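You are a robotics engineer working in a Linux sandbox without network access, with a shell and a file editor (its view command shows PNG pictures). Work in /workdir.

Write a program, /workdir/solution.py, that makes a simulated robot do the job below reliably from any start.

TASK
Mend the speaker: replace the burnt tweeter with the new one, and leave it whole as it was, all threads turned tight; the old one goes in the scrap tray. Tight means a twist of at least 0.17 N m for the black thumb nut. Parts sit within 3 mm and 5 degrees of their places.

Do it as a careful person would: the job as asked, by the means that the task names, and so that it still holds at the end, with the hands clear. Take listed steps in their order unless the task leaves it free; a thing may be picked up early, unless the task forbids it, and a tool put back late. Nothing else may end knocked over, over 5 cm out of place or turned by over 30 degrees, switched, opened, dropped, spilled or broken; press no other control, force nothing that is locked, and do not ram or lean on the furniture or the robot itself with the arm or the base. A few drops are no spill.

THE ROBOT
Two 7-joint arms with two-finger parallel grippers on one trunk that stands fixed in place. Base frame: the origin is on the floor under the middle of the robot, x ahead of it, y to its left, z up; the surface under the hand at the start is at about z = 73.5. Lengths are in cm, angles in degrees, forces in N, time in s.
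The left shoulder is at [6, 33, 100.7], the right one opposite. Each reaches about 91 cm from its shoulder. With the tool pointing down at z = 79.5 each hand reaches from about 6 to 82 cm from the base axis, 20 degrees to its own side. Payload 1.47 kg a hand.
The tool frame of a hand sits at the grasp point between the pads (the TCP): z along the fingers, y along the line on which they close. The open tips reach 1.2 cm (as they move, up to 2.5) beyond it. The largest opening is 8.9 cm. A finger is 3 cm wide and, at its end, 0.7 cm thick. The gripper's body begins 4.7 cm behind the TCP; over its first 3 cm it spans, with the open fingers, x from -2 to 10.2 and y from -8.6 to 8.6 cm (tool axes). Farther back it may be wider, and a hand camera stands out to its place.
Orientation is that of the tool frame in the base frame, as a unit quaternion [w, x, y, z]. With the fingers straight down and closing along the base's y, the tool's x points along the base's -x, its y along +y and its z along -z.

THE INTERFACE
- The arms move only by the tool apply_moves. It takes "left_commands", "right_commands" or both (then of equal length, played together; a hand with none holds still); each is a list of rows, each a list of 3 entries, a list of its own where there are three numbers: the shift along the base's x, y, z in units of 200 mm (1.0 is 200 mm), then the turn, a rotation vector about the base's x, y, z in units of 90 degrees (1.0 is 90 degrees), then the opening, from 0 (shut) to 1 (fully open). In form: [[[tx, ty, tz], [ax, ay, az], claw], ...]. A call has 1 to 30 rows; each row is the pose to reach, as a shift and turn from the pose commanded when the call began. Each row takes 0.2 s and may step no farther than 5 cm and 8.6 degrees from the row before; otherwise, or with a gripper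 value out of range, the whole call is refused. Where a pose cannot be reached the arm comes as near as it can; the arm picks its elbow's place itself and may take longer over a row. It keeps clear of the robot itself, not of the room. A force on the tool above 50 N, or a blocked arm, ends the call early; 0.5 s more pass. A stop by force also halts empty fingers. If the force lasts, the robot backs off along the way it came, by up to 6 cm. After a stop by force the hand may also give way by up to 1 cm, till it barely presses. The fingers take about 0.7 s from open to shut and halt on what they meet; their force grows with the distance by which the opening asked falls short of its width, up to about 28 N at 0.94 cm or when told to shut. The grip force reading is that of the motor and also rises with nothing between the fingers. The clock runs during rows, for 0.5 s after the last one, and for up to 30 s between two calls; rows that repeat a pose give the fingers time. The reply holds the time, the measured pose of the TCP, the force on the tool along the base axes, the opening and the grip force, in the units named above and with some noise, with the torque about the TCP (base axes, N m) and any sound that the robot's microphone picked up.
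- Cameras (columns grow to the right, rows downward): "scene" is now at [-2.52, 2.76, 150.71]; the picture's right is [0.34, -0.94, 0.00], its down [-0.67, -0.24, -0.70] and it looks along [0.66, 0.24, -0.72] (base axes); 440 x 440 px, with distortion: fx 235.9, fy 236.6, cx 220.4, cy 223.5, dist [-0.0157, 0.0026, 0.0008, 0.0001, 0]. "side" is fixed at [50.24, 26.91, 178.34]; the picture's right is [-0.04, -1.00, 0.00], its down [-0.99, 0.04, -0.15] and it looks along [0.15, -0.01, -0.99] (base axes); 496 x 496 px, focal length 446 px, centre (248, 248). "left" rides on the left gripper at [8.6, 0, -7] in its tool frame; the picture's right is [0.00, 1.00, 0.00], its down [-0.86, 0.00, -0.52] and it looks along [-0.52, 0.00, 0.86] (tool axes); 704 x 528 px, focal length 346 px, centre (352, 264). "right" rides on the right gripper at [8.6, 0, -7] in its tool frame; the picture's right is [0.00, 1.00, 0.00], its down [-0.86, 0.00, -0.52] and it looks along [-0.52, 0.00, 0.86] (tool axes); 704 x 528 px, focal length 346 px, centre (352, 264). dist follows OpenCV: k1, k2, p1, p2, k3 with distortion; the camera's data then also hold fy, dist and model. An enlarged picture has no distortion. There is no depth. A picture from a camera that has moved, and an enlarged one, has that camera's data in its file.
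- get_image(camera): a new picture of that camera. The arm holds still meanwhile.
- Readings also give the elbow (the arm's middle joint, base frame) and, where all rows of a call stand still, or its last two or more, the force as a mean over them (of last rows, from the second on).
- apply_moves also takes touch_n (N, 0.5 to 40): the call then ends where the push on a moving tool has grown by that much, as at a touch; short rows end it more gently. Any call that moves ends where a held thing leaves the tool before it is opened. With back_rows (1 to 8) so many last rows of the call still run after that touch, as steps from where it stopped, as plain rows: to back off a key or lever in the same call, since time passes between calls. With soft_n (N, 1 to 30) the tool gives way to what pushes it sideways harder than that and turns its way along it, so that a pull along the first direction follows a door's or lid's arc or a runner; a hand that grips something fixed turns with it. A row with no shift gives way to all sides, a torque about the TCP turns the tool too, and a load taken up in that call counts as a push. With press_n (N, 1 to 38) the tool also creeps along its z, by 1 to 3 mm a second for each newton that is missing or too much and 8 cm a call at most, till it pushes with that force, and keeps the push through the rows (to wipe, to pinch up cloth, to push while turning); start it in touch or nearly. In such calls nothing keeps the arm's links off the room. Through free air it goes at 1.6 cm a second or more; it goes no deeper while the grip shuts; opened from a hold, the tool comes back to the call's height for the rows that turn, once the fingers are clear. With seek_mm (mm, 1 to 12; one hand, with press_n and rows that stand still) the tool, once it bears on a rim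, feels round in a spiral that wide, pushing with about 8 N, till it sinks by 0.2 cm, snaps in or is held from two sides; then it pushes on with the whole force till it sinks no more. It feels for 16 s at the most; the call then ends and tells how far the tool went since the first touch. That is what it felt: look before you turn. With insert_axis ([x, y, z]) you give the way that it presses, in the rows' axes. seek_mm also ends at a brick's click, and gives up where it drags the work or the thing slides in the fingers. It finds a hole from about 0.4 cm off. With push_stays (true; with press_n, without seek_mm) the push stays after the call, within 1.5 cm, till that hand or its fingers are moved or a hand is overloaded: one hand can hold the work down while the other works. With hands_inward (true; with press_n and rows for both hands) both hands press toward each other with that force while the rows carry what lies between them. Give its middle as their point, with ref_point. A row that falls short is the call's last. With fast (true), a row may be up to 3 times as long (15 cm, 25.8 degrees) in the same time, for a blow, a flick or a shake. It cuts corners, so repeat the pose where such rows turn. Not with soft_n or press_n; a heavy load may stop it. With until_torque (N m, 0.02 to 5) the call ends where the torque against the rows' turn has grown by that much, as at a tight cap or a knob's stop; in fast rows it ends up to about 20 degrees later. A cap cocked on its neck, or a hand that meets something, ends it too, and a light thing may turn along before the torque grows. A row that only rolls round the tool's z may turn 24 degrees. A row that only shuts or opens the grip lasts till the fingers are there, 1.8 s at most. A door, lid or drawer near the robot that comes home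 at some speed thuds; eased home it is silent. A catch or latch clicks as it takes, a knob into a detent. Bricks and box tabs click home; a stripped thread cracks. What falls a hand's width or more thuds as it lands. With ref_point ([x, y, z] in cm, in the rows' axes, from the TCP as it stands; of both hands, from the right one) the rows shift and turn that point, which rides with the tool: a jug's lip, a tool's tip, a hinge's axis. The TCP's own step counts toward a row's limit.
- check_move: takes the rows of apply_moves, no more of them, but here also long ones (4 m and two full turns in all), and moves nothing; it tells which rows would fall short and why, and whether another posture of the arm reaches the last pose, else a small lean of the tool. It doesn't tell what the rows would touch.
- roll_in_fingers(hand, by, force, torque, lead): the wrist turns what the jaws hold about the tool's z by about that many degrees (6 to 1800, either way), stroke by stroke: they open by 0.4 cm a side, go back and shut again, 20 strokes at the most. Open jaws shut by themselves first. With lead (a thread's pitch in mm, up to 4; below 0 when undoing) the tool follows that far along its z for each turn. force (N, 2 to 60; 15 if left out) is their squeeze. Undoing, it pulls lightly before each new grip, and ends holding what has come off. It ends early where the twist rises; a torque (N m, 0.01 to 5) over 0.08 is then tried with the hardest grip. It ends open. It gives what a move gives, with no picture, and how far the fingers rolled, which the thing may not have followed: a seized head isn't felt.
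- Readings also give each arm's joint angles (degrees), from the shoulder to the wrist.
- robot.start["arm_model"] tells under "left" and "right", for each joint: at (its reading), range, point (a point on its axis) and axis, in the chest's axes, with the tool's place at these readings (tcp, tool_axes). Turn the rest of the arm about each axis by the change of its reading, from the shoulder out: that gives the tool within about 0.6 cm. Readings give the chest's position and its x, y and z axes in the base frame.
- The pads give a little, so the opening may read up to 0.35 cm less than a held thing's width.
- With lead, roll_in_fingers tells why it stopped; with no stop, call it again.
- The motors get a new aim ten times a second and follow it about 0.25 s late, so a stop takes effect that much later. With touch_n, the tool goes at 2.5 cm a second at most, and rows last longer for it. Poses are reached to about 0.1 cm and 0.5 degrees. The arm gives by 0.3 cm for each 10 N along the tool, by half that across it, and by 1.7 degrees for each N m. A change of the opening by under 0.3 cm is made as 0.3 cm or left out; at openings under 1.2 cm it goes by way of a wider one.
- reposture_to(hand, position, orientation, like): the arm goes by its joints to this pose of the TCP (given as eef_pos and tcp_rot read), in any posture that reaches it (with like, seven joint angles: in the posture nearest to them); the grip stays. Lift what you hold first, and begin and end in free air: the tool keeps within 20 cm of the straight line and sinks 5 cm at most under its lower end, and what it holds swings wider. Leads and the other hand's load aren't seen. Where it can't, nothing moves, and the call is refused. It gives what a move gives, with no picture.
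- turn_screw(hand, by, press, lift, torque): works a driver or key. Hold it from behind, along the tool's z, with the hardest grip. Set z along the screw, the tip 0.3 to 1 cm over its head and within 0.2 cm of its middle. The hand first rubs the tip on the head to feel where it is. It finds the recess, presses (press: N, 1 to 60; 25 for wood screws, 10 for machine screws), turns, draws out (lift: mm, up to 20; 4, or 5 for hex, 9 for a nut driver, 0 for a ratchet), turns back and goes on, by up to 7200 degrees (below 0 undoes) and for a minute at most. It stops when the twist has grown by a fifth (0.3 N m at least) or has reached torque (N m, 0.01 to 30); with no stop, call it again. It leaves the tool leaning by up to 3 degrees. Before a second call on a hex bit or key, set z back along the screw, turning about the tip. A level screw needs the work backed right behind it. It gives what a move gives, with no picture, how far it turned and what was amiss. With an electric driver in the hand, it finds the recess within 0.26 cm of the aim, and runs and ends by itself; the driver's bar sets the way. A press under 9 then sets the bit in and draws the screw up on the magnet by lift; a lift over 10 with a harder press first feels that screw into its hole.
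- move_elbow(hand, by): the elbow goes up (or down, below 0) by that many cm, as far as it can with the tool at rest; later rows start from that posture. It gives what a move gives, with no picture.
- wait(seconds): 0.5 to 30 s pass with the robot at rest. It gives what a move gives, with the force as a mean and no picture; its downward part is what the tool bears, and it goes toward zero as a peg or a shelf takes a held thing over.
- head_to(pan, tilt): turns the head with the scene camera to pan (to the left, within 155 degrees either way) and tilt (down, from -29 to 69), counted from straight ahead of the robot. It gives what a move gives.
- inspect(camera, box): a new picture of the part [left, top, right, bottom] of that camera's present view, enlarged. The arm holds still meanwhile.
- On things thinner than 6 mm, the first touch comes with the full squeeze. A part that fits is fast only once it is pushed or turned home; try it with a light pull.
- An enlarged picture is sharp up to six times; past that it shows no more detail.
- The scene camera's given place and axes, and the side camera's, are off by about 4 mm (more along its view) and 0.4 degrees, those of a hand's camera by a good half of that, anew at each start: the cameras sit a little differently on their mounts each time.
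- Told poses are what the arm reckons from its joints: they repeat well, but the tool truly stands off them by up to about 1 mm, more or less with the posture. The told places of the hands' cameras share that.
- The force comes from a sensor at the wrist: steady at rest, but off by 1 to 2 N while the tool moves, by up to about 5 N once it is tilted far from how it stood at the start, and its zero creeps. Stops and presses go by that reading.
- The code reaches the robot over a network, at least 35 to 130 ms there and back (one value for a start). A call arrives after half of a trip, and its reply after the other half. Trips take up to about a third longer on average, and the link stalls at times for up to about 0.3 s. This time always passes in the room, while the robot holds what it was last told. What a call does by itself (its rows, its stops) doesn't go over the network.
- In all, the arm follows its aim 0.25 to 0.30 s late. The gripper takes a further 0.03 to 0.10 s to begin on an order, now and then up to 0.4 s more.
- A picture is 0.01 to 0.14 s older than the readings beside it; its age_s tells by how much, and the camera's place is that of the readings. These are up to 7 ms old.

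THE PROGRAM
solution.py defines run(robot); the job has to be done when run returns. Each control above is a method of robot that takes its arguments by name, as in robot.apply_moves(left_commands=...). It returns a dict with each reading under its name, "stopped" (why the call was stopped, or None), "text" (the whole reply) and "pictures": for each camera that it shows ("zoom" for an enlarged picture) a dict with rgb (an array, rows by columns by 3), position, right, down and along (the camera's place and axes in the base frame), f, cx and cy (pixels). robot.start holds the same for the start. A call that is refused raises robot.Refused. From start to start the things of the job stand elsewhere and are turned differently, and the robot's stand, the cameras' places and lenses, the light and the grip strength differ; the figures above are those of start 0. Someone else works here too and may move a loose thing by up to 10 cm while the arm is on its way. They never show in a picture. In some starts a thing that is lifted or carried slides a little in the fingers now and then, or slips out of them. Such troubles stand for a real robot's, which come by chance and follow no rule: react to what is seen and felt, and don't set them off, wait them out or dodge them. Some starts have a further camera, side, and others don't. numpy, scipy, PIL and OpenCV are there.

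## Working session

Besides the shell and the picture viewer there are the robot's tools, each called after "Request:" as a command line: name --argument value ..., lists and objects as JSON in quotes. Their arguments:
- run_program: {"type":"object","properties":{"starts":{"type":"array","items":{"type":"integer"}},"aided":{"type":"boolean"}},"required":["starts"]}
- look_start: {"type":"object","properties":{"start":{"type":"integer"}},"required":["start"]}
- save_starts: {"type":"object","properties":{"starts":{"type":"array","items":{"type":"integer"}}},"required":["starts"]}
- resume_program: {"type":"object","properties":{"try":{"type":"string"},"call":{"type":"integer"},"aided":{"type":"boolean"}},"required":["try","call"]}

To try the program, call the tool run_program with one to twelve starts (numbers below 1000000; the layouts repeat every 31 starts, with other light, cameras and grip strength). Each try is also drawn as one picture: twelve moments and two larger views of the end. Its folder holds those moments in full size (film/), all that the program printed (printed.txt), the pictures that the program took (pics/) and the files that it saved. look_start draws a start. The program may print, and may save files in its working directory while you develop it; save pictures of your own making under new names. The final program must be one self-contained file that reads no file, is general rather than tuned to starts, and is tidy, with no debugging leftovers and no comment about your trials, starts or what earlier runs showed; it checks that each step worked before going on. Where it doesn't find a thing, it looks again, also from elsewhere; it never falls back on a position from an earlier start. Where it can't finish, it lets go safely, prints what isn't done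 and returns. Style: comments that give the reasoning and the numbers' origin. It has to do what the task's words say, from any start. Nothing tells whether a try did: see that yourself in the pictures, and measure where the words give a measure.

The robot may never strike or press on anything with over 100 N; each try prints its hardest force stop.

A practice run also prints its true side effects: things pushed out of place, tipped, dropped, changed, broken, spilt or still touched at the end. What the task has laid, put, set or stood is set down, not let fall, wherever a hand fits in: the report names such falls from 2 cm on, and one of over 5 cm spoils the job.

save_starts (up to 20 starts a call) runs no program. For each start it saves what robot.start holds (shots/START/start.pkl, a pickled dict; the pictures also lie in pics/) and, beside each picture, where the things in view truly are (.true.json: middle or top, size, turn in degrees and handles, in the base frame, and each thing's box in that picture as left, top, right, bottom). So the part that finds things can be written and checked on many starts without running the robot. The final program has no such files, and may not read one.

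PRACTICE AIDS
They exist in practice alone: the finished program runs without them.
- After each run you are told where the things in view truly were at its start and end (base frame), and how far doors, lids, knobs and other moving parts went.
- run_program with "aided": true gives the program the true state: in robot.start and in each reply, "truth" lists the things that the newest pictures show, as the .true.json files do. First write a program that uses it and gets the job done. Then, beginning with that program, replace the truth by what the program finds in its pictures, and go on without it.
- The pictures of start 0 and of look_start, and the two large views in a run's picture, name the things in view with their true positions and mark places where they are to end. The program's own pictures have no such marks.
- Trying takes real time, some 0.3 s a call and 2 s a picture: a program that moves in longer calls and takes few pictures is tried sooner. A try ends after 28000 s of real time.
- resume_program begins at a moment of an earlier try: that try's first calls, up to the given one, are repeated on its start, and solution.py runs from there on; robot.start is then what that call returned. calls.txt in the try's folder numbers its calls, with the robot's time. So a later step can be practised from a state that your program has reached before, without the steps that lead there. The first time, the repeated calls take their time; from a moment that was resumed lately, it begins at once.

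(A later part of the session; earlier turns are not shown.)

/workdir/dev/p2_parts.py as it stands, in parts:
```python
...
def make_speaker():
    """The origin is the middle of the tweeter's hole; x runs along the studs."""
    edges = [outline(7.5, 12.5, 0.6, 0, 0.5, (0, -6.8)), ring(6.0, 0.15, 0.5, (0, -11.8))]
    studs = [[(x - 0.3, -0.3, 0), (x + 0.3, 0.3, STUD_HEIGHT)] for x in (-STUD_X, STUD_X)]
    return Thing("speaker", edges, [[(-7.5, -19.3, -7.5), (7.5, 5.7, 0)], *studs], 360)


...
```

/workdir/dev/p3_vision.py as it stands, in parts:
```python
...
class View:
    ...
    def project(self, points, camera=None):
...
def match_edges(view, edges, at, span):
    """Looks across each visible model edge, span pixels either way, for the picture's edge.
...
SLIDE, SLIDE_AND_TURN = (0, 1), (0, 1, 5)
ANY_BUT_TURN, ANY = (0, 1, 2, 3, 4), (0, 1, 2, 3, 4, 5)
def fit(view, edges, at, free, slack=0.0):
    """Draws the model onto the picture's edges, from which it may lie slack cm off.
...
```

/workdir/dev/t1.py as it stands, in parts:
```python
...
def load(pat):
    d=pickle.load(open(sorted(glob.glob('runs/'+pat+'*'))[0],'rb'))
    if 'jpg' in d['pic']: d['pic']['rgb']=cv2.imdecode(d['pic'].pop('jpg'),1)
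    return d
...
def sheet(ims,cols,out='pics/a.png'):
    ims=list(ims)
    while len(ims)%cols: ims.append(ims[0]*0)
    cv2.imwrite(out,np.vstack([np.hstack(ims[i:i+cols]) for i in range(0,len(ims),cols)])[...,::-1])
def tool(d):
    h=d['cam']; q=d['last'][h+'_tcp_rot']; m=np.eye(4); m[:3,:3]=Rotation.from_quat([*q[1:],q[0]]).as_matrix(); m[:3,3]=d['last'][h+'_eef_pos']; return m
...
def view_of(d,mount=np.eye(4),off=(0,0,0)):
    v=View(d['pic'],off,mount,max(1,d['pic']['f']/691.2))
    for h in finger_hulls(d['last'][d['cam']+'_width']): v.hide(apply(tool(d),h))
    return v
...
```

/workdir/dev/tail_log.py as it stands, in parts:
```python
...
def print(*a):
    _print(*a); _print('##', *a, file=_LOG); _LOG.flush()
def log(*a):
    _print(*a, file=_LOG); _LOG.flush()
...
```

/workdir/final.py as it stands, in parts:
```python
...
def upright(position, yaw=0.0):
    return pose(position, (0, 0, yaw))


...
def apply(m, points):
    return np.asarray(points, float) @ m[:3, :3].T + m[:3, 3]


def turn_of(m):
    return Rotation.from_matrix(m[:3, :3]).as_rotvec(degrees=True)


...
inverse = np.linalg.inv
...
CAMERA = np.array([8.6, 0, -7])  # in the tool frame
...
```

```bash
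cd /workdir; cat > lg.sh <<'EOF'
#!/bin/bash
# lg.sh run from to [width]
awk -v a=$2 -v b=$3 '{ if ($1 ~ /^[0-9]+$/) n=$1; if (n>=a && n<=b) print }' runs/$1/log.txt | sed 's/<_run_code//; s/follow<//; s/stopped in row/STOP/; s/(left hand): the force on the tool changed by as much as was asked.*/touch/' | cut -c1-${4:-210}
EOF
chmod +x lg.sh; ./lg.sh 013_start1 4 64 | head -70; echo; ./lg.sh 013_start3 4 30
```

```text
4 get_image look<look_out<survey
    see speaker 42 True [61.86 26.46 81.  ] 49.5 [0.99, 0.99, 0.74, 0.73] TRUE [([62.1, 26.0, 81.7], -40.0, 0)]
    see scrap tray 42 True [65.65 44.95 73.5 ] -0.6 [0.95, 0.88, 0.69] TRUE []
    see new tweeter 42 True [57.01  2.09 75.3 ] 0.0 [0.86, 0.85, 0.85, 0.85] TRUE [([57.4, 1.5, 75.1], 39.0, 0)]
5 t16.2 move<travel<look_out<survey l [58.55, 50.27, 105.93] f18.2 l20.0 F [0.0, -0.5, -0.5] T 0.02 w 8.88 g 0.2
6 get_image look<look_out<survey
    see speaker 42 True [61.6  26.14 81.  ] 49.6 [0.97, 0.97, 0.96, 0.96] TRUE [([62.1, 26.0, 81.7], -40.0, 0)]
## Done: find the speaker, the tray and the new tweeter.
7 t17.8 set_claw<study_speaker l [58.56, 50.24, 105.95] f18.3 l20.2 F [-0.2, -0.5, -0.5] T 0.02 w 8.88 g 0.0
8 t20.3 move<travel<study_speaker l [69.96, 18.91, 94.0] f-12.3 l0.4 F [0.5, -0.1, -0.3] T 0.01 w 8.88 g 0.1
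9 get_image look<study_speaker
    see speaker 1.5 True [61.96 26.48 81.  ] 49.4 [0.99, 0.67, 0.25] TRUE [([62.1, 26.0, 81.7], -40.0, 0)]
10 t23.6 move<travel<study_speaker l [65.03, 23.87, 93.01] f-98.7 l0.1 F [0.2, -0.3, -0.1] T 0.01 w 8.88 g 0.0
11 get_image look<study_speaker
    see speaker 1.5 True [62.55 26.28 81.  ] 49.5 [0.95, 0.56, 0.2] TRUE [([62.1, 26.0, 81.7], -40.0, 0)]
12 t27.1 move<travel<study_speaker l [60.26, 28.18, 96.02] f-5.2 l0.3 F [0.1, -0.2, -0.2] T -0.01 w 8.88 g 0.1
13 get_image look<study_speaker
    see speaker 1.5 True [61.9  26.36 81.  ] 49.5 [0.99, 0.94, 0.18] TRUE [([62.1, 26.0, 81.7], -40.0, 0)]
14 t30.6 move<travel<study_speaker l [61.88, 26.38, 93.02] f83.1 l0.2 F [-0.1, -0.5, -0.2] T 0.0 w 8.88 g 0.1
15 get_image look<study_speaker
    see speaker 1.5 True [61.83 25.77 81.  ] 49.5 [0.96, 0.59, 0.19] TRUE [([62.1, 26.0, 81.7], -40.0, 0)]
16 t34.1 move<travel<study_speaker l [61.86, 25.73, 89.01] f-7.2 l0.3 F [0.1, -0.1, -0.2] T 0.0 w 8.88 g 0.0
17 get_image look<study_speaker
    see speaker 1.5 True [61.95 26.36 81.  ] 49.4 [0.97, 0.57, 0.15] TRUE [([62.1, 26.0, 81.7], -40.0, 0)]
    cal [ 0.25  0.66 -1.48] [ 0.32  0.2  -0.23] [62.18 26.03 82.69] 49.76083423470606 0.23336539091954592
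## Done: measure the speaker.
18 t36.0 set_claw<approach<unscrew<take_off_nut l [61.86, 25.74, 89.02] f-7.1 l0.3 F [0.0, 0.0, -0.2] T 0.0 w 3.95 g 0.1
19 t38.2 move<travel<approach<unscrew l [59.31, 22.6, 96.87] f45.0 l0.1 F [-0.2, -0.2, 0.0] T 0.0 w 3.95 g 0.0
20 get_image look<approach<unscrew<take_off_nut
    see speaker 1.5 False [0.41, 0.37] TRUE [([62.1, 26.0, 81.7], -40.0, 0)]
    see speaker 13 False [0.42, 0.37, 0.22, 0.22] TRUE [([62.1, 26.0, 81.7], -40.0, 0)]
    see near nut 1.5 True [59.26 22.6  84.1 ] 0.0 [0.9, 0.9, 0.6, 0.5] TRUE [([59.2, 22.5, 83.1], -40.0, 0), ([65.0, 29.4, 83.1], -40.0, 0)]
21 t40.1 move<travel<approach<unscrew l [59.22, 22.64, 90.33] f45.0 l0.0 F [-0.2, 0.0, -0.2] T 0.01 w 3.95 g 0.1
22 get_image look<approach<unscrew<take_off_nut
    see speaker 1.5 False [0.47, 0.44] TRUE [([62.1, 26.0, 81.7], -40.0, 0)]
    see speaker 13 True [63.04 23.79 81.  ] 49.7 [0.64, 0.59, 0.29, 0.23] TRUE [([62.1, 26.0, 81.7], -40.0, 0)]
    see near nut 1.5 False [0.56, 0.4, 0.35, 0.34] TRUE [([59.2, 22.5, 83.1], -40.0, 0), ([65.0, 29.4, 83.1], -40.0, 0)]
    see near nut 13 False [0.5, 0.44, 0.44, 0.44] TRUE [([59.2, 22.5, 83.1], -40.0, 0), ([65.0, 29.4, 83.1], -40.0, 0)]
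23 t44.0 move<travel<look_out<hunt l [54.59, 21.75, 93.99] f-13.2 l20.1 F [-0.2, -0.2, -0.6] T 0.0 w 3.95 g 0.1
24 get_image look<look_out<hunt<approach<unscrew<take_off_nut
    see speaker 1.5 False [0.62, 0.38, 0.2] TRUE [([62.1, 26.0, 81.7], -40.0, 0)]
    see speaker 13 False [0.56, 0.53, 0.29, 0.2] TRUE [([62.1, 26.0, 81.7], -40.0, 0)]
    see near nut 24.0 False [0.66, 0.62, 0.59, 0.54] TRUE [([59.2, 22.5, 83.1], -40.0, 0), ([65.0, 29.4, 83.1], -40.0, 0)]
25 t46.8 move<travel<look_out<hunt l [54.45, 30.67, 94.01] f-2.7 l20.1 F [0.1, -0.3, -0.4] T 0.02 w 3.95 g 0.0
26 get_image look<look_out<hunt<approach<unscrew<take_off_nut
    see speaker 1.5 False [0.66, 0.6, 0.6, 0.57] TRUE [([62.1, 26.0, 81.7], -40.0, 0)]
    see speaker 13 False [0.66, 0.6, 0.6, 0.55] TRUE [([62.1, 26.0, 81.7], -40.0, 0)]
    see near nut 24.0 True [64.94 29.41 82.4 ] 0.0 [0.63, 0.59, 0.59, 0.56] TRUE [([59.2, 22.5, 83.1], -40.0, 0), ([65.0, 29.4, 83.1], -40.0, 0)]
27 t49.4 set_claw<approach<unscrew<take_off_nut l [54.46, 30.64, 94.01] f-2.7 l20.1 F [0.0, -0.3, -0.5] T 0.02 w 3.95 g 0.0
28 t52.2 move<travel<approach<unscrew l [64.92, 29.37, 95.19] f-59.8 l0.2 F [-0.1, 0.0, -0.3] T 0.0 w 3.95 g 0.1
29 get_image look<approach<unscrew<take_off_nut
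    see speaker 1.5 False [0.5, 0.36, 0.3] TRUE [([62.1, 26.0, 81.7], -40.0, 0)]
    see speaker 13 False [0.57, 0.56, 0.3, 0.23] TRUE [([62.1, 26.0, 81.7], -40.0, 0)]
    see near nut 1.5 True [64.97 29.78 82.4 ] 0.0 [0.63, 0.62, 0.58, 0.55] TRUE [([59.2, 22.5, 83.1], -40.0, 0), ([65.0, 29.4, 83.1], -40.0, 0)]
30 t54.4 move<travel<approach<unscrew l [65.0, 29.77, 88.66] f-60.0 l0.2 F [0.1, 0.3, 0.0] T 0.0 w 3.95 g 0.0
31 get_image look<approach<unscrew<take_off_nut
    see speaker 1.5 False [0.43, 0.43, 0.22] TRUE [([62.1, 26.0, 81.7], -40.0, 0)]
    see speaker 13 False [0.43, 0.43, 0.4, 0.39] TRUE [([62.1, 26.0, 81.7], -40.0, 0)]
    see near nut 1.5 False [0.45, 0.42, 0.39, 0.37] TRUE [([59.2, 22.5, 83.1], -40.0, 0), ([65.0, 29.4, 83.1], -40.0, 0)]
    see near nut 13 False [0.45, 0.45, 0.42, 0.41] TRUE [([59.2, 22.5, 83.1], -40.0, 0), ([65.0, 29.4, 83.1], -40.0, 0)]
32 t58.4 move<travel<look_out<hunt l [59.28, 30.06, 93.94] f-3.1 l19.8 F [0.0, -0.2, -0.5] T 0.01 w 3.95 g 0.0
33 get_image look<look_out<hunt<approach<unscrew<take_off_nut
    see speaker 1.5 False [0.5, 0.5, 0.49, 0.47] TRUE [([62.1, 26.0, 81.7], -40.0, 0)]
    see speaker 13 False [0.5, 0.5, 0.48, 0.44] TRUE [([62.1, 26.0, 81.7], -40.0, 0)]
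    see near nut 24.0 True [64.52 29.44 82.4 ] 0.0 [0.68, 0.66, 0.61, 0.61] TRUE [([59.2, 22.5, 83.1], -40.0, 0), ([65.0, 29.4, 83.1], -40.0, 0)]
34 t60.7 set_claw<approach<unscrew<take_off_nut l [59.29, 30.07, 93.95] f-3.3 l19.8 F [-0.1, -0.2, -0.6] T 0.01 w 3.95 g 0.1
35 t63.5 move<travel<approach<unscrew l [64.48, 29.4, 95.13] f-59.9 l0.1 F [-0.2, 0.1, -0.3] T -0.01 w 3.95 g 0.0
36 get_image look<approach<unscrew<take_off_nut
    see speaker 1.5 False [0.31, 0.27] TRUE [([62.1, 26.0, 81.7], -40.0, 0)]
    see speaker 13 False [0.32, 0.31, 0.22, 0.21] TRUE [([62.1, 26.0, 81.7], -40.0, 0)]

4 get_image look<look_out<survey
    see speaker 42 True [66.94 14.36 81.  ] 16.3 [0.99, 0.74, 0.64, 0.54] TRUE [([67.0, 14.4, 81.7], -74.0, 0)]
    see scrap tray 42 True [65.82 39.1  73.5 ] -0.2 [0.94, 0.62, 0.51] TRUE []
    see new tweeter 42 True [53.52 -1.06 75.3 ] 0.0 [0.89, 0.89, 0.89, 0.88] TRUE [([53.5, -1.3, 75.1], 57.0, 0)]
5 t15.8 move<travel<look_out<survey l [58.56, 50.23, 105.95] f18.0 l19.8 F [0.3, -0.3, -0.1] T 0.01 w 8.87 g 0.0
6 get_image look<look_out<survey
    see speaker 42 True [66.91 14.38 81.  ] 16.6 [0.75, 0.64, 0.42, 0.41] TRUE [([67.0, 14.4, 81.7], -74.0, 0)]
## Done: find the speaker, the tray and the new tweeter.
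7 t17.2 set_claw<study_speaker l [58.57, 50.19, 105.98] f18.1 l19.9 F [0.4, -0.3, 0.0] T 0.01 w 8.87 g 0.1
8 t20.5 move<travel<study_speaker l [68.99, 4.28, 93.91] f-24.2 l0.0 F [-0.2, 0.4, -0.6] T 0.01 w 8.87 g 0.0
9 get_image look<study_speaker
    see speaker 1.5 False [0.53, 0.48, 0.41, 0.39] TRUE [([67.0, 14.4, 81.7], -74.0, 0)]
    see speaker 13 False [0.53, 0.49, 0.41, 0.39] TRUE [([67.0, 14.4, 81.7], -74.0, 0)]
10 t22.7 move<travel<look_out<hunt l [61.49, 16.08, 94.05] f-16.9 l20.2 F [0.2, -0.4, 0.2] T 0.02 w 8.87 g 0.2
11 get_image look<look_out<hunt<study_speaker
    see speaker 24.0 False [0.31, 0.28, 0.27, 0.25] TRUE [([67.0, 14.4, 81.7], -74.0, 0)]
12 t24.7 move<travel<look_out<hunt l [61.28, 25.21, 94.04] f-7.9 l20.2 F [0.2, 0.2, -0.2] T -0.01 w 8.87 g 0.1
13 get_image look<look_out<hunt<study_speaker
    see speaker 24.0 False [0.63, 0.58, 0.54, 0.53] TRUE [([67.0, 14.4, 81.7], -74.0, 0)]
14 t27.2 move<travel<look_out<hunt l [61.78, 6.74, 94.02] f-25.1 l19.8 F [0.3, 0.1, 0.1] T 0.0 w 8.87 g 0.2
15 get_image look<look_out<hunt<study_speaker
    see speaker 24.0 False [0.54, 0.43, 0.27, 0.26] TRUE [([67.0, 14.4, 81.7], -74.0, 0)]
16 t29.6 move<travel<look_out<hunt l [60.41, 21.21, 116.09] f-12.4 l20.1 F [0.2, 0.2, 0.2] T -0.01 w 8.87 g 0.1
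17 get_image look<look_out<hunt<study_speaker
    see speaker 41.6 True [66.91 14.36 81.  ] 16.3 [0.99, 0.99, 0.55, 0.54] TRUE [([67.0, 14.4, 81.7], -74.0, 0)]
## Trouble: the speaker isn't where it was.
18 t31.1 set_claw<study_speaker l [60.42, 21.17, 116.05] f-12.4 l20.1 F [0.1, -0.1, 0.3] T 0.01 w 8.87 g 0.0
19 t33.5 move<travel<study_speaker l [68.9, 4.27, 94.02] f-24.2 l0.1 F [0.3, -0.3, 0.2] T 0.0 w 8.87 g 0.1
20 get_image look<study_speaker
    see speaker 1.5 False [0.53, 0.48, 0.42, 0.39] TRUE [([67.0, 14.4, 81.7], -74.0, 0)]
    see speaker 13 False [0.53, 0.49, 0.41, 0.39] TRUE [([67.0, 14.4, 81.7], -74.0, 0)]
21 t36.0 move<travel<look_out<hunt l [61.39, 16.03, 93.92] f-16.9 l20.1 F [-0.3, -0.2, -0.1] T 0.01 w 8.87 g 0.0
22 get_image look<look_out<hunt<study_speaker
    see speaker 24.0 False [0.64, 0.47, 0.41, 0.41] TRUE [([67.0, 14.4, 81.7], -74.0, 0)]
23 t38.0 move<travel<look_out<hunt l [61.3, 25.19, 93.99] f-8.3 l20.2 F [0.1, 0.1, -0.6] T -0.01 w 8.87 g 0.0
24 get_image look<look_out<hunt<study_speaker
    see speaker 24.0 False [0.67, 0.66, 0.51, 0.4] TRUE [([67.0, 14.4, 81.7], -74.0, 0)]
25 t40.6 move<travel<look_out<hunt l [61.79, 6.72, 94.01] f-25.2 l20.0 F [0.4, 0.1, -0.3] T 0.01 w 8.87 g 0.0
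26 get_image look<look_out<hunt<study_speaker
    see speaker 24.0 False [0.44, 0.43, 0.39, 0.39] TRUE [([67.0, 14.4, 81.7], -74.0, 0)]
27 t43.5 move<travel<look_out<hunt l [60.42, 21.24, 116.02] f-12.3 l19.8 F [0.3, -0.1, -0.2] T 0.01 w 8.87 g 0.1
28 get_image look<look_out<hunt<study_speaker
    see speaker 41.6 True [66.93 14.37 81.  ] 16.3 [0.99, 0.99, 0.65, 0.64] TRUE [([67.0, 14.4, 81.7], -74.0, 0)]
## Trouble: the speaker isn't where it was.
29 t45.0 set_claw<study_speaker l [60.42, 21.21, 115.98] f-12.3 l19.8 F [0.4, 0.0, -0.2] T 0.0 w 8.87 g 0.0
30 t47.4 move<travel<study_speaker l [68.93, 4.27, 94.06] f-24.2 l0.2 F [-0.1, 0.4, 0.6] T 0.01 w 8.87 g 0.1
```

```bash
cd /workdir && cat >> dev/t1.py <<'EOF'
def offs(run,cam='left'):
    import os
    o=[]
    for f in sorted(glob.glob(f'runs/{run}/q*.pkl')):
        d=pickle.load(open(f,'rb'))
        if d['cam']==cam and d['pic']['f']<400: o.append(d['pic']['position']-apply(tool(d),CAMERA))
    return np.mean(o,0)
def mnt(run):
    try: return pickle.load(open(f'runs/{run}/cal.pkl','rb'))[0]
    except FileNotFoundError: return np.eye(4)
def V(run,n,cal=True):
    d=load(f'{run}/q{n:04d}'); return d,view_of(d,mnt(run) if cal and d['cam']=='left' else np.eye(4),offs(run,d['cam']))
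def over(v,edges,at,gain=8):
    pts,ac,px,w=match_edges(v,edges,at,4.0); q=v.project(apply(at,pts)); o=((q-px)*ac).sum(1)
    im=v.rgb.astype(np.uint8).copy()
    for p,oo,ww,a in zip(q,o,w,ac):
        c=(0,255,0) if abs(oo)<1 and ww>0.5 else (255,0,255) if ww>0.5 else (255,255,0)
        cv2.circle(im,tuple(np.round(p).astype(int)),1,c,-1); cv2.line(im,tuple(np.round(p).astype(int)),tuple(np.round(p-a*oo*gain).astype(int)),c,1)
    return im
EOF
cat > dev/t13.py <<'EOF'
exec(open('dev/t1.py').read())
ims=[]
for n in (9,11,13,15):
    d,v=V('013_start3',n); sp=make_speaker(); at=upright((67,14.4,81),16.3)
    at,sh,met=fit(v,sp.edges,at,SLIDE_AND_TURN,0.5)
    a2,s2,_=fit(v,sp.edges,at,ANY,0.3); print(n,sh,s2,at[:3,3],(inverse(at)@a2)[:3,3],turn_of(inverse(at)@a2))
    ims.append(over(v,sp.edges,at))
sheet(ims,2)
EOF
python dev/t13.py
```

```text
9 0.3849160281094638 0.48404714505966395 [66.812 14.57  81.   ] [ 0.023 -0.046  0.235] [1.277 2.416 0.088]
11 0.2814925057547433 0.9922932507520054 [66.856 14.354 81.   ] [ 0.168  0.053 -0.588] [-0.12   0.102 -1.295]
13 0.517718307371062 0.635584228515625 [66.806 14.487 81.   ] [0.032 0.064 0.103] [2.225 1.629 0.298]
15 0.44100218837701 0.5274293606097882 [67.089 14.735 81.   ] [ 0.122 -0.214  0.424] [ 2.746  1.565 -0.509]
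```

View /workdir/pics/a.png

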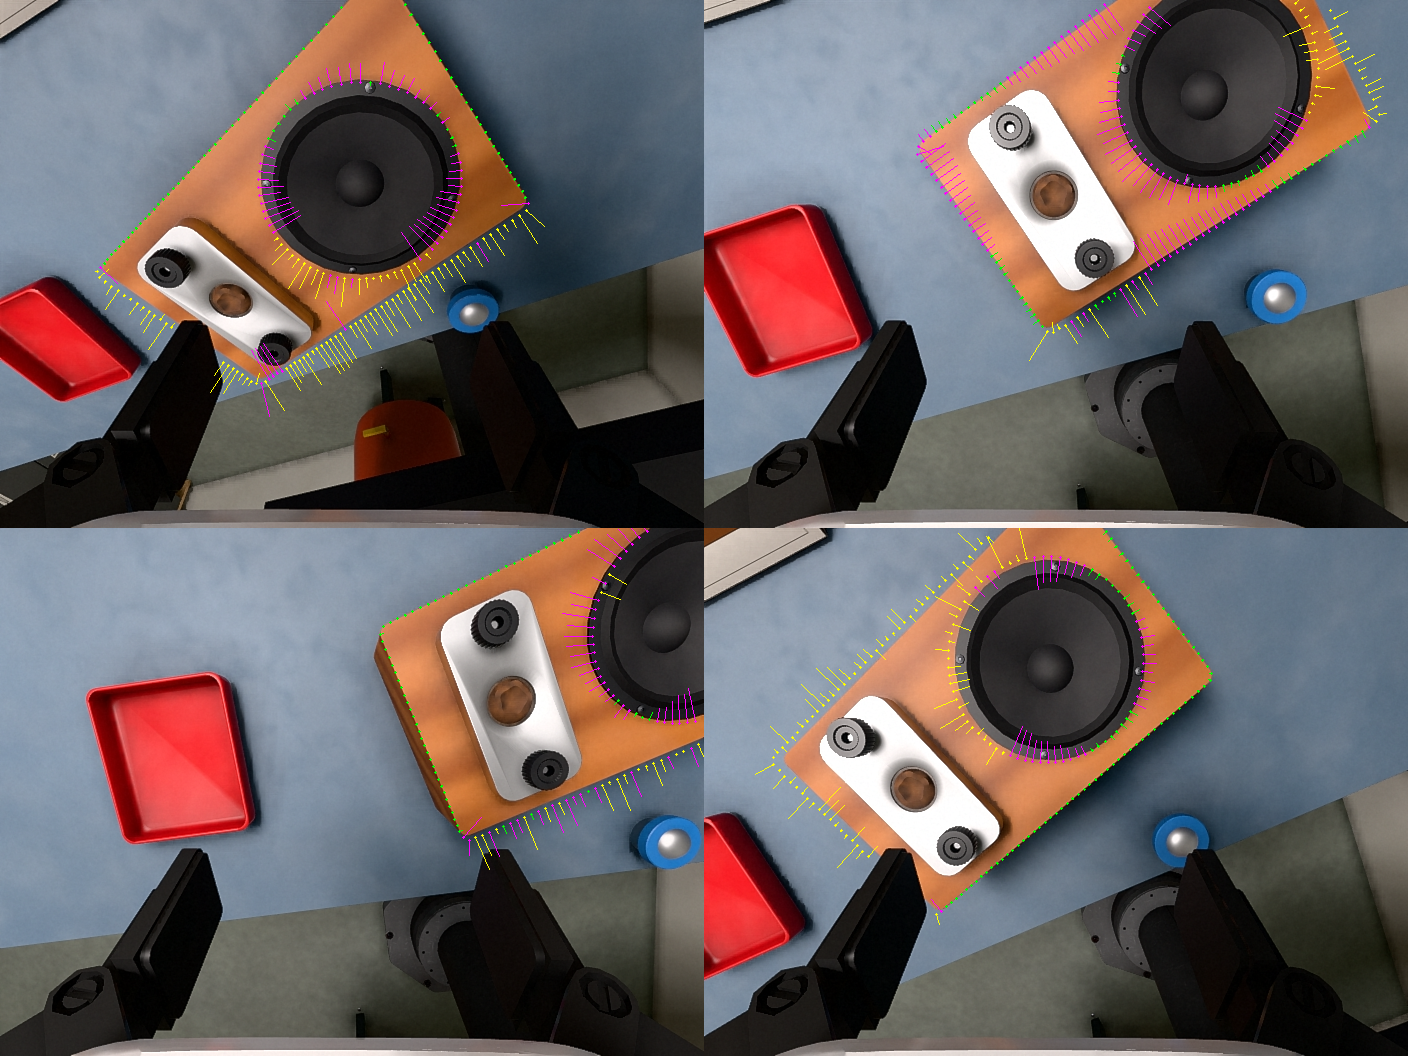

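```bash
cd /workdir && grep -n "Done\|Trouble" runs/013_start8/log.txt | head -30; n=$(grep -n "Done: put the burnt" runs/013_start8/log.txt | cut -d: -f1); tail -n +$n runs/013_start8/log.txt | sed 's/<_run_code//; s/follow<//; s/stopped in row/STOP/; s/(left hand): the force on the tool changed by as much as was asked.*/touch/' | cut -c1-260 | head -130
```

```text
11:## Done: find the speaker, the tray and the new tweeter.
29:## Done: measure the speaker.
107:## Done: take off the near nut.
173:## Done: take off the far nut.
201:## Done: take off the face plate.
230:## Done: put the burnt tweeter in the scrap tray.
259:## Trouble: the right arm was stopped on its way.
261:## Trouble: the right arm was stopped on its way.
282:## Trouble: the new tweeter doesn't go into its hole.
291:## Trouble: the new tweeter doesn't go into its hole.
300:## Trouble: the new tweeter doesn't go into its hole.
314:## Done: put the new tweeter in.
340:## Done: put the face plate back.
423:## Done: screw the far nut tight.
506:## Done: screw the near nut tight.
531:## Done: slide the speaker back.
## Done: put the burnt tweeter in the scrap tray.
183 t353.3 move<travel<make_way_for<approach l [65.9, 44.55, 86.75] f10.8 l0.6 F [-0.2, 0.4, -0.1] T 0.01 w 6.4 g 0.1
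184 t355.8 move<travel<make_way_for<approach l [43.99, 39.56, 105.91] f0.3 l10.0 F [-0.5, 0.0, 0.5] T 0.01 w 6.4 g 0.0
185 t356.9 set_claw<approach<pick_up<fit_new_tweeter r [43.99, -39.61, 105.97] f0.0 l10.0 F [0.6, 0.6, 0.0] T -0.02 w 6.4 g 0.0
186 t360.6 move<travel<approach<pick_up r [73.55, -14.63, 87.77] f14.9 l0.2 F [0.5, 0.1, -0.2] T 0.0 w 6.4 g 0.0
187 get_image look<approach<pick_up<fit_new_tweeter
    see new tweeter 1.5 True [ 74.03 -15.13  75.3 ] 0.0 [0.97, 0.28, 0.18, 0.14] TRUE [([73.7, -14.7, 75.1], 12.0, 0)]
188 t363.1 move<travel<approach<pick_up r [74.0, -15.11, 81.43] f14.9 l0.2 F [0.3, 0.0, -0.4] T 0.0 w 6.4 g 0.0
189 get_image look<approach<pick_up<fit_new_tweeter
    see new tweeter 1.5 True [ 74.08 -15.07  75.3 ] 0.0 [0.63, 0.61, 0.28, 0.27] TRUE [([73.7, -14.7, 75.1], 12.0, 0)]
190 t364.5 move<close_on<pick_up<fit_new_tweeter r [74.1, -15.1, 80.91] f14.9 l0.2 F [0.2, 0.0, -0.3] T 0.0 w 6.4 g 0.2
191 t366.8 close_on<pick_up<fit_new_tweeter r [74.07, -15.05, 77.86] f14.9 l0.5 F [0.3, 0.2, -0.1] T 0.0 w 6.4 g 0.1
192 t368.7 set_claw<close_on<pick_up<fit_new_tweeter r [74.08, -15.01, 77.91] f14.9 l0.5 F [0.5, 0.3, 2.3] T 0.01 w 4.6 g 27.2
193 t370.8 pick_up<fit_new_tweeter r [74.05, -15.1, 80.48] f15.1 l0.4 F [0.5, 0.1, -1.0] T -0.01 w 4.6 g 27.8
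194 t372.3 move<travel<set_aside<fit_new_tweeter r [74.08, -15.05, 89.25] f15.1 l0.4 F [0.4, 0.3, -1.1] T 0.0 w 4.6 g 27.5
195 t374.8 move<travel<set_aside<fit_new_tweeter r [54.47, -11.94, 89.19] f23.3 l0.4 F [0.4, 0.5, -1.1] T 0.01 w 4.6 g 27.9
196 t375.9 move<travel<set_aside<fit_new_tweeter r [54.51, -11.93, 86.89] f23.3 l0.4 F [0.5, 0.4, -1.1] T 0.01 w 4.6 g 27.8
197 get_image look<check_hold<check_hold<set_aside<fit_new_tweeter
    held [-0.24  0.38  2.94] [ 0.03 -0.   -1.  ] [0.47, 0.85, 0.28]
    see far nut 1.5 True [58.49 -7.44 73.5 ] 0.0 [0.92, 0.79, 0.48, 0.31] TRUE [([55.1, 34.6, 74.2], -13.0, 0), ([58.2, -7.0, 74.2], -53.0, 0)]
198 t377.4 move<lower<set_aside<fit_new_tweeter r [54.51, -11.58, 86.91] f23.3 l1.6 F [0.4, 0.6, -0.8] T -0.01 w 4.6 g 27.8
199 t381.5 lower<set_aside<fit_new_tweeter r [54.52, -11.62, 79.04] f23.3 l1.6 F [0.4, 0.5, -1.0] T 0.0 w 4.6 g 27.8
200 t384.5 lower<set_aside<fit_new_tweeter r [54.54, -11.6, 77.94] f23.3 l1.6 F [0.8, 0.3, -0.2] T 0.0 w 4.6 g 27.5 STOP 11 (right hand): the force on the tool changed by as much as was asked; the commanded pose now lies on the row's line, as far along as 
201 t385.6 set_claw<release<set_aside<fit_new_tweeter r [54.54, -11.6, 77.94] f23.3 l1.6 F [0.5, 0.3, 0.1] T 0.0 w 6.36 g 0.1
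202 t387.1 move<rise<set_aside<fit_new_tweeter r [54.45, -11.58, 82.95] f23.3 l1.6 F [0.5, 0.4, -0.2] T -0.01 w 6.36 g 0.0
203 get_image look<set_aside<fit_new_tweeter
    see new tweeter 2.5 True [ 54.7 -11.9  75.3] 0.0 [0.74, 0.72, 0.25, 0.24] TRUE [([54.3, -11.6, 75.1], 20.0, 0)]
204 t388.8 move<travel<make_way_for<approach r [54.5, -11.6, 86.85] f23.3 l1.6 F [0.4, 0.1, -0.3] T -0.01 w 6.36 g 0.0
205 t391.3 move<travel<make_way_for<approach r [45.23, -36.33, 103.82] f3.1 l9.8 F [0.4, 0.3, 0.0] T 0.0 w 6.36 g 0.1 the right forearm leant on something, up to 36 N stops so far: 1 STOP 9 (right hand): the arm was blocked; the commanded pose is now the measu
## Trouble: the right arm was stopped on its way.
206 t393.2 move<travel<make_way_for<approach r [44.83, -36.92, 104.19] f2.6 l9.4 F [0.6, 0.6, 0.1] T -0.02 w 6.36 g 0.1 the right forearm leant on something, up to 42 N hardest press of base, trunk or arm so far: 40 N stops so far: 2 STOP 2 (right hand): the a
## Trouble: the right arm was stopped on its way.
207 t394.2 set_claw<approach<pick_up<fit_new_tweeter l [44.01, 39.57, 105.93] f0.3 l10.0 F [-0.3, 0.1, 0.1] T 0.02 w 6.4 g 0.0 hardest press of base, trunk or arm so far: 40 N stops so far: 2
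208 t397.9 move<travel<approach<pick_up l [54.66, -11.93, 87.89] f-90.0 l0.4 F [-0.2, 0.0, 0.1] T 0.02 w 6.4 g 0.0 hardest press of base, trunk or arm so far: 40 N stops so far: 2
209 get_image look<approach<pick_up<fit_new_tweeter
    see new tweeter 1.5 True [ 54.31 -11.65  75.3 ] 0.0 [0.77, 0.43, 0.28, 0.27] TRUE [([54.3, -11.6, 75.1], 20.0, 0)]
210 t401.6 move<travel<approach<pick_up l [54.32, -11.69, 81.35] f0.0 l0.1 F [-0.3, -0.1, 0.2] T 0.02 w 6.4 g 0.0 hardest press of base, trunk or arm so far: 40 N stops so far: 2
211 get_image look<approach<pick_up<fit_new_tweeter
    see new tweeter 1.5 True [ 54.34 -11.68  75.3 ] 0.0 [0.97, 0.97, 0.34, 0.23] TRUE [([54.3, -11.6, 75.1], 20.0, 0)]
212 t403.1 move<close_on<pick_up<fit_new_tweeter l [54.33, -11.71, 80.85] f-0.1 l0.1 F [-0.3, 0.2, -0.1] T 0.02 w 6.4 g 0.0 hardest press of base, trunk or arm so far: 40 N stops so far: 2
213 t405.4 close_on<pick_up<fit_new_tweeter l [54.37, -11.73, 77.83] f-0.1 l0.1 F [-0.2, 0.4, 0.2] T 0.02 w 6.4 g 0.1 hardest press of base, trunk or arm so far: 40 N stops so far: 2
214 t407.2 set_claw<close_on<pick_up<fit_new_tweeter l [54.38, -11.73, 77.85] f-0.1 l0.1 F [-0.2, 0.3, 0.2] T 0.03 w 4.6 g 27.1 hardest press of base, trunk or arm so far: 40 N stops so far: 2
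215 t409.3 pick_up<fit_new_tweeter l [54.32, -11.66, 80.42] f-0.1 l0.1 F [-0.1, 0.0, -0.9] T 0.01 w 4.6 g 27.9 hardest press of base, trunk or arm so far: 40 N stops so far: 2
216 t410.9 move<travel<line_up<fit_new_tweeter l [54.31, -11.75, 89.14] f-0.1 l0.1 F [-0.2, -0.1, -1.1] T 0.02 w 4.6 g 27.5 hardest press of base, trunk or arm so far: 40 N stops so far: 2
217 t414.7 move<travel<line_up<fit_new_tweeter l [71.79, 20.31, 89.05] f-49.6 l0.1 F [-0.1, 0.2, -0.6] T 0.02 w 4.6 g 27.9 hardest press of base, trunk or arm so far: 40 N stops so far: 2
218 t415.8 move<travel<line_up<fit_new_tweeter l [71.79, 20.27, 88.35] f-49.6 l0.1 F [-0.4, 0.3, -1.1] T 0.02 w 4.6 g 27.8 hardest press of base, trunk or arm so far: 40 N stops so far: 2
219 get_image look<check_hold<check_hold<line_up<fit_new_tweeter
    held [-0.11  0.    2.62] [ 0.01 -0.   -1.  ] [0.8, 0.81, 0.32]
    see speaker 1.5 True [71.78 20.36 81.  ] -49.6 [0.97, 0.97, 0.88, 0.87] TRUE [([64.0, 61.6, 74.2], -64.0, 0)]
220 t417.2 move<lower<fit_new_tweeter l [71.86, 20.34, 88.36] f-49.5 l0.7 F [-0.1, 0.2, -0.9] T 0.02 w 4.6 g 27.9 hardest press of base, trunk or arm so far: 40 N stops so far: 2
221 t419.1 lower<fit_new_tweeter l [71.78, 20.3, 85.97] f-49.5 l0.7 F [-0.3, 0.4, -0.8] T 0.02 w 4.6 g 27.8 hardest press of base, trunk or arm so far: 40 N stops so far: 2
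222 t421.6 lower<fit_new_tweeter l [71.84, 20.35, 85.14] f-49.5 l0.7 F [-0.1, 0.1, -0.8] T 0.02 w 4.6 g 28.4 hardest press of base, trunk or arm so far: 40 N stops so far: 2 STOP 9 touch
## Trouble: the new tweeter doesn't go into its hole.
223 t423.5 move<rise<back_off l [71.86, 20.31, 89.1] f-49.5 l0.7 F [0.0, 0.4, -1.1] T 0.01 w 4.6 g 27.5 hardest press of base, trunk or arm so far: 40 N stops so far: 2
224 t424.6 move<travel<line_up<fit_new_tweeter l [71.76, 20.29, 88.4] f-49.5 l0.7 F [-0.1, 0.0, -1.0] T 0.01 w 4.6 g 27.7 hardest press of base, trunk or arm so far: 40 N stops so far: 2
225 get_image look<check_hold<check_hold<line_up<fit_new_tweeter
    held [-0.11  0.01  2.63] [ 0.01 -0.   -1.  ] [0.79, 0.79, 0.33]
    see speaker 1.5 True [71.77 20.36 81.  ] -49.7 [0.97, 0.93, 0.63, 0.57] TRUE [([64.0, 61.6, 74.2], -64.0, 0)]
226 t426.1 move<lower<fit_new_tweeter l [71.77, 20.29, 88.41] f-49.5 l0.7 F [-0.1, 0.0, -1.0] T 0.01 w 4.6 g 27.3 hardest press of base, trunk or arm so far: 40 N stops so far: 2
227 t428.0 lower<fit_new_tweeter l [71.85, 20.3, 86.01] f-49.5 l0.8 F [-0.4, 0.2, -1.1] T 0.02 w 4.6 g 27.7 hardest press of base, trunk or arm so far: 40 N stops so far: 2
228 t430.6 lower<fit_new_tweeter l [71.85, 20.32, 85.05] f-49.5 l0.8 F [-0.3, 0.5, -0.9] T 0.02 w 4.6 g 28.1 hardest press of base, trunk or arm so far: 40 N stops so far: 2 STOP 10 touch
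## Trouble: the new tweeter doesn't go into its hole.
229 t432.5 move<rise<back_off l [71.86, 20.34, 89.12] f-49.5 l0.7 F [0.0, 0.2, -0.8] T 0.01 w 4.6 g 27.8 hardest press of base, trunk or arm so far: 40 N stops so far: 2
230 t433.6 move<travel<line_up<fit_new_tweeter l [71.79, 20.23, 88.47] f-49.5 l0.7 F [-0.3, 0.1, -1.0] T 0.01 w 4.6 g 28.3 hardest press of base, trunk or arm so far: 40 N stops so far: 2
231 get_image look<check_hold<check_hold<line_up<fit_new_tweeter
    held [-0.13  0.03  2.62] [ 0.01 -0.   -1.  ] [0.79, 0.78, 0.29]
    see speaker 1.5 True [71.75 20.36 81.  ] -49.6 [0.96, 0.91, 0.66, 0.6] TRUE [([64.0, 61.6, 74.2], -64.0, 0)]
232 t435.1 move<lower<fit_new_tweeter l [71.77, 20.36, 88.46] f-49.5 l0.7 F [0.1, 0.0, -1.0] T 0.01 w 4.6 g 27.6 hardest press of base, trunk or arm so far: 40 N stops so far: 2
233 t437.0 lower<fit_new_tweeter l [71.87, 20.33, 85.97] f-50.1 l1.1 F [-0.3, 0.2, -0.9] T 0.02 w 4.6 g 27.1 hardest press of base, trunk or arm so far: 40 N stops so far: 2
234 t439.6 lower<fit_new_tweeter l [71.86, 20.35, 85.16] f-50.1 l1.1 F [-0.4, 0.2, -0.2] T 0.01 w 4.6 g 28.1 hardest press of base, trunk or arm so far: 40 N stops so far: 2 STOP 9 touch
## Trouble: the new tweeter doesn't go into its hole.
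235 t441.5 move<rise<back_off l [71.84, 20.3, 89.1] f-50.1 l1.1 F [-0.3, 0.2, -0.6] T 0.02 w 4.6 g 27.4 hardest press of base, trunk or arm so far: 40 N stops so far: 2
236 t442.6 move<travel<line_up<fit_new_tweeter l [71.85, 20.34, 88.42] f-49.5 l0.8 F [-0.3, -0.1, -1.1] T 0.01 w 4.6 g 27.7 hardest press of base, trunk or arm so far: 40 N stops so far: 2
237 get_image look<check_hold<check_hold<line_up<fit_new_tweeter
    held [-0.11  0.02  2.66] [ 0.02  0.   -1.  ] [0.82, 0.82, 0.3]
    see speaker 1.5 True [71.76 20.35 81.  ] -49.6 [0.95, 0.95, 0.95, 0.94] TRUE [([64.0, 61.6, 74.2], -64.0, 0)]
238 t444.1 move<lower<fit_new_tweeter l [71.85, 20.33, 88.43] f-49.5 l0.8 F [-0.2, 0.2, -1.3] T 0.01 w 4.6 g 27.8 hardest press of base, trunk or arm so far: 40 N stops so far: 2
239 t446.1 lower<fit_new_tweeter l [71.79, 20.31, 86.01] f-49.5 l0.8 F [-0.2, 0.1, -0.6] T 0.02 w 4.6 g 27.4 hardest press of base, trunk or arm so far: 40 N stops so far: 2
240 t451.0 lower<fit_new_tweeter l [71.86, 20.32, 83.56] f-49.5 l0.7 F [-0.3, 0.1, 0.1] T 0.02 w 4.6 g 27.5 hardest press of base, trunk or arm so far: 40 N stops so far: 2 STOP 21 touch
241 t452.5 set_claw<release<fit_new_tweeter l [71.78, 20.29, 83.55] f-49.5 l0.7 F [-0.1, 0.3, 0.2] T 0.02 w 6.4 g 0.1 hardest press of base, trunk or arm so far: 40 N stops so far: 2
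242 t454.0 move<rise<check_seated<fit_new_tweeter l [71.79, 20.31, 88.11] f-49.5 l0.9 F [-0.4, 0.1, 0.0] T 0.0 w 6.4 g 0.0 hardest press of base, trunk or arm so far: 40 N stops so far: 2
243 get_image look<check_seated<fit_new_tweeter
    see speaker 1.5 True [71.76 20.34 81.  ] -49.6 [0.99, 0.98, 0.92, 0.92] TRUE [([64.0, 61.6, 74.2], -64.0, 0)]
    see new tweeter 1.5 True [71.76 20.27 81.  ] -49.4 [0.98, 0.98, 0.36, 0.32] TRUE [([71.8, 20.4, 80.8], -29.0, 0)]
## Done: put the new tweeter in.
244 t455.7 set_claw<approach<pick_up<fit_plate l [71.77, 20.32, 88.06] f-49.5 l0.8 F [-0.4, 0.4, 0.0] T 0.0 w 7.6 g 0.1 hardest press of base, trunk or arm so far: 40 N stops so far: 2
245 t459.4 move<travel<approach<pick_up l [63.94, 61.57, 86.32] f26.0 l0.4 F [-0.2, 0.1, 0.1] T 0.01 w 7.6 g 0.0 hardest press of base, trunk or arm so far: 40 N stops so far: 2
246 t460.4 move<travel<approach<pick_up l [64.03, 61.46, 85.91] f26.0 l0.2 F [-0.3, 0.1, -0.2] T 0.02 w 7.6 g 0.1 hardest press of base, trunk or arm so far: 40 N stops so far: 2
247 get_image look<approach<pick_up<fit_plate
    see face plate 1.5 True [64.02 61.52 73.5 ] 26.0 [1.0, 1.0, 0.47, 0.44] TRUE [([64.0, 61.6, 74.2], -64.0, 0)]
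248 t462.2 move<travel<approach<pick_up l [64.02, 61.47, 79.45] f26.0 l0.2 F [-0.3, 0.1, -0.1] T 0.01 w 7.6 g 0.0 hardest press of base, trunk or arm so far: 40 N stops so far: 2
249 get_image look<approach<pick_up<fit_plate
    see face plate 1.5 True [64.   61.51 73.5 ] 25.9 [0.82, 0.82, 0.48, 0.37] TRUE [([64.0, 61.6, 74.2], -64.0, 0)]
250 t463.6 move<close_on<pick_up<fit_plate l [64.05, 61.5, 78.96] f26.0 l0.2 F [0.0, 0.0, 0.0] T 0.01 w 7.6 g 0.1 hardest press of base, trunk or arm so far: 40 N stops so far: 2
251 t465.9 close_on<pick_up<fit_plate l [64.0, 61.49, 75.9] f26.0 l0.2 F [-0.3, 0.1, 0.0] T 0.01 w 7.6 g 0.1 hardest press of base, trunk or arm so far: 40 N stops so far: 2
252 t467.8 set_claw<close_on<pick_up<fit_plate l [64.03, 61.5, 76.0] f26.0 l0.0 F [-0.8, -0.4, 4.4] T 0.05 w 5.6 g 27.9 hardest press of base, trunk or arm so far: 40 N stops so far: 2
253 t469.9 pick_up<fit_plate l [63.94, 61.48, 78.55] f26.0 l0.1 F [-0.1, 0.1, -1.7] T 0.01 w 5.6 g 27.7 hardest press of base, trunk or arm so far: 40 N stops so far: 2
254 t471.4 move<travel<line_up<fit_plate l [63.99, 61.53, 87.3] f26.0 l0.1 F [-0.1, 0.4, -1.6] T 0.01 w 5.6 g 28.0 hardest press of base, trunk or arm so far: 40 N stops so far: 2
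255 t475.1 move<travel<line_up<fit_plate l [71.79, 20.27, 87.13] f-49.5 l0.3 F [0.2, 0.3, -1.7] T 0.01 w 5.6 g 27.7 hardest press of base, trunk or arm so far: 40 N stops so far: 2
256 get_image look<check_hold<check_hold<line_up<fit_plate
    held [0.04 0.03 2.56] [-0. -0. -1.] [0.95, 0.95, 0.36]
    see speaker 1.5 True [71.78 20.36 81.  ] -49.6 [0.95, 0.93, 0.58, 0.55] TRUE [([71.8, 20.3, 85.3], -140.0, 0)]
257 t476.6 move<lower<fit_plate l [71.76, 20.4, 87.12] f-49.6 l0.3 F [-0.1, 0.3, -2.0] T 0.01 w 5.6 g 27.5 hardest press of base, trunk or arm so far: 40 N stops so far: 2
258 t477.9 lower<fit_plate l [71.77, 20.44, 86.24] f-49.6 l0.3 F [-0.3, 0.6, -1.7] T 0.01 w 5.6 g 27.4 hardest press of base, trunk or arm so far: 40 N stops so far: 2
259 t482.9 lower<fit_plate l [71.84, 20.41, 83.52] f-49.7 l0.0 F [-0.4, 0.3, 1.3] T 0.04 w 5.6 g 28.2 hardest press of base, trunk or arm so far: 40 N stops so far: 2 STOP 22 touch
260 t484.0 set_claw<release<fit_plate l [71.82, 20.41, 83.52] f-49.7 l0.1 F [-0.2, 0.1, -0.2] T 0.01 w 7.56 g 0.0 hardest press of base, trunk or arm so far: 40 N stops so far: 2
261 t485.6 move<rise<check_seated<fit_plate l [71.78, 20.41, 88.02] f-49.7 l0.0 F [0.1, 0.0, 0.0] T 0.01 w 7.56 g 0.0 hardest press of base, trunk or arm so far: 40 N stops so far: 2
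262 get_image look<check_seated<fit_plate
    see speaker 1.5 True [71.77 20.36 81.  ] -49.6 [0.93, 0.92, 0.91, 0.91] TRUE [([71.8, 20.4, 81.7], -140.0, 0)]
    see face plate 1.5 True [71.84 20.38 81.  ] -49.7 [0.96, 0.96, 0.5, 0.44] TRUE [([71.8, 20.4, 81.7], -140.0, 0)]
## Done: put the face plate back.
263 t487.2 set_claw<approach<pick_up<start_nut<screw_on l [71.77, 20.42, 87.98] f-49.5 l0.0 F [-0.2, 0.2, -0.3] T 0.01 w 3.88 g 0.0 hardest press of base, trunk or arm so far: 40 N stops so far: 2
264 t490.3 move<travel<approach<pick_up l [58.49, -7.46, 87.18] f-44.9 l0.0 F [-0.1, 0.0, -0.3] T 0.01 w 3.88 g 0.1 hardest press of base, trunk or arm so far: 40 N stops so far: 2
265 t491.4 move<travel<approach<pick_up l [58.5, -7.36, 86.25] f-44.9 l0.0 F [-0.5, 0.3, -0.5] T 0.01 w 3.88 g 0.0 hardest press of base, trunk or arm so far: 40 N stops so far: 2
266 get_image look<approach<pick_up<start_nut<screw_on
    see far nut 1.5 True [58.11 -7.05 73.5 ] 0.0 [0.96, 0.96, 0.52, 0.52] TRUE [([55.1, 34.6, 74.2], -13.0, 0), ([58.2, -7.0, 74.2], -53.0, 0)]
267 t493.2 move<travel<approach<pick_up l [58.12, -7.03, 79.74] f-44.9 l0.0 F [-0.1, 0.2, -0.4] T 0.01 w 3.88 g 0.0 hardest press of base, trunk or arm so far: 40 N stops so far: 2
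268 get_image look<approach<pick_up<start_nut<screw_on
    see far nut 1.5 True [58.11 -7.06 73.5 ] 0.0 [0.74, 0.73, 0.36, 0.33] TRUE [([55.1, 34.6, 74.2], -13.0, 0), ([58.2, -7.0, 74.2], -53.0, 0)]
269 t494.6 move<close_on<pick_up<start_nut l [58.07, -7.07, 79.23] f-44.9 l0.0 F [0.0, 0.4, -0.2] T 0.01 w 3.88 g 0.0 hardest press of base, trunk or arm so far: 40 N stops so far: 2
270 t496.8 close_on<pick_up<start_nut<screw_on l [58.08, -7.09, 76.2] f-44.9 l0.0 F [0.0, 0.2, -0.2] T 0.01 w 3.88 g 0.1 hardest press of base, trunk or arm so far: 40 N stops so far: 2
271 t497.9 set_claw<close_on<pick_up<start_nut<screw_on l [58.07, -7.09, 76.2] f-44.9 l0.0 F [-0.2, 0.0, -0.3] T 0.01 w 2.36 g 27.8 hardest press of base, trunk or arm so far: 40 N stops so far: 2
272 t500.0 pick_up<start_nut<screw_on l [58.12, -7.04, 78.85] f-44.9 l0.0 F [-0.2, 0.4, -0.2] T 0.01 w 2.36 g 28.3 hardest press of base, trunk or arm so far: 40 N stops so far: 2
273 t501.5 move<travel<line_up<start_nut l [58.12, -7.1, 87.57] f-44.9 l0.0 F [0.1, 0.1, -0.4] T 0.01 w 2.36 g 27.3 hardest press of base, trunk or arm so far: 40 N stops so far: 2
274 t504.4 move<travel<line_up<start_nut l [74.62, 16.89, 87.47] f32.0 l0.1 F [-0.1, 0.1, -0.6] T 0.01 w 2.36 g 28.2 hardest press of base, trunk or arm so far: 40 N stops so far: 2
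275 get_image look<check_hold<check_hold<line_up<start_nut<screw_on
276 inspect look_closely<check_hold<check_hold<line_up<start_nut<screw_on
    held [-0.08  0.05  2.63] [ 0. -0. -1.] [0.88, 0.87, 0.28]
    see speaker 1.5 True [71.76 20.33 81.  ] -49.7 [0.99, 0.99, 0.84, 0.84] TRUE [([71.8, 20.4, 81.7], -140.0, 0)]
277 t506.2 move<lower<start_nut<screw_on l [74.7, 16.99, 87.45] f31.9 l0.1 F [-0.2, 0.0, -0.6] T 0.01 w 2.36 g 28.3 hardest press of base, trunk or arm so far: 40 N stops so far: 2
```

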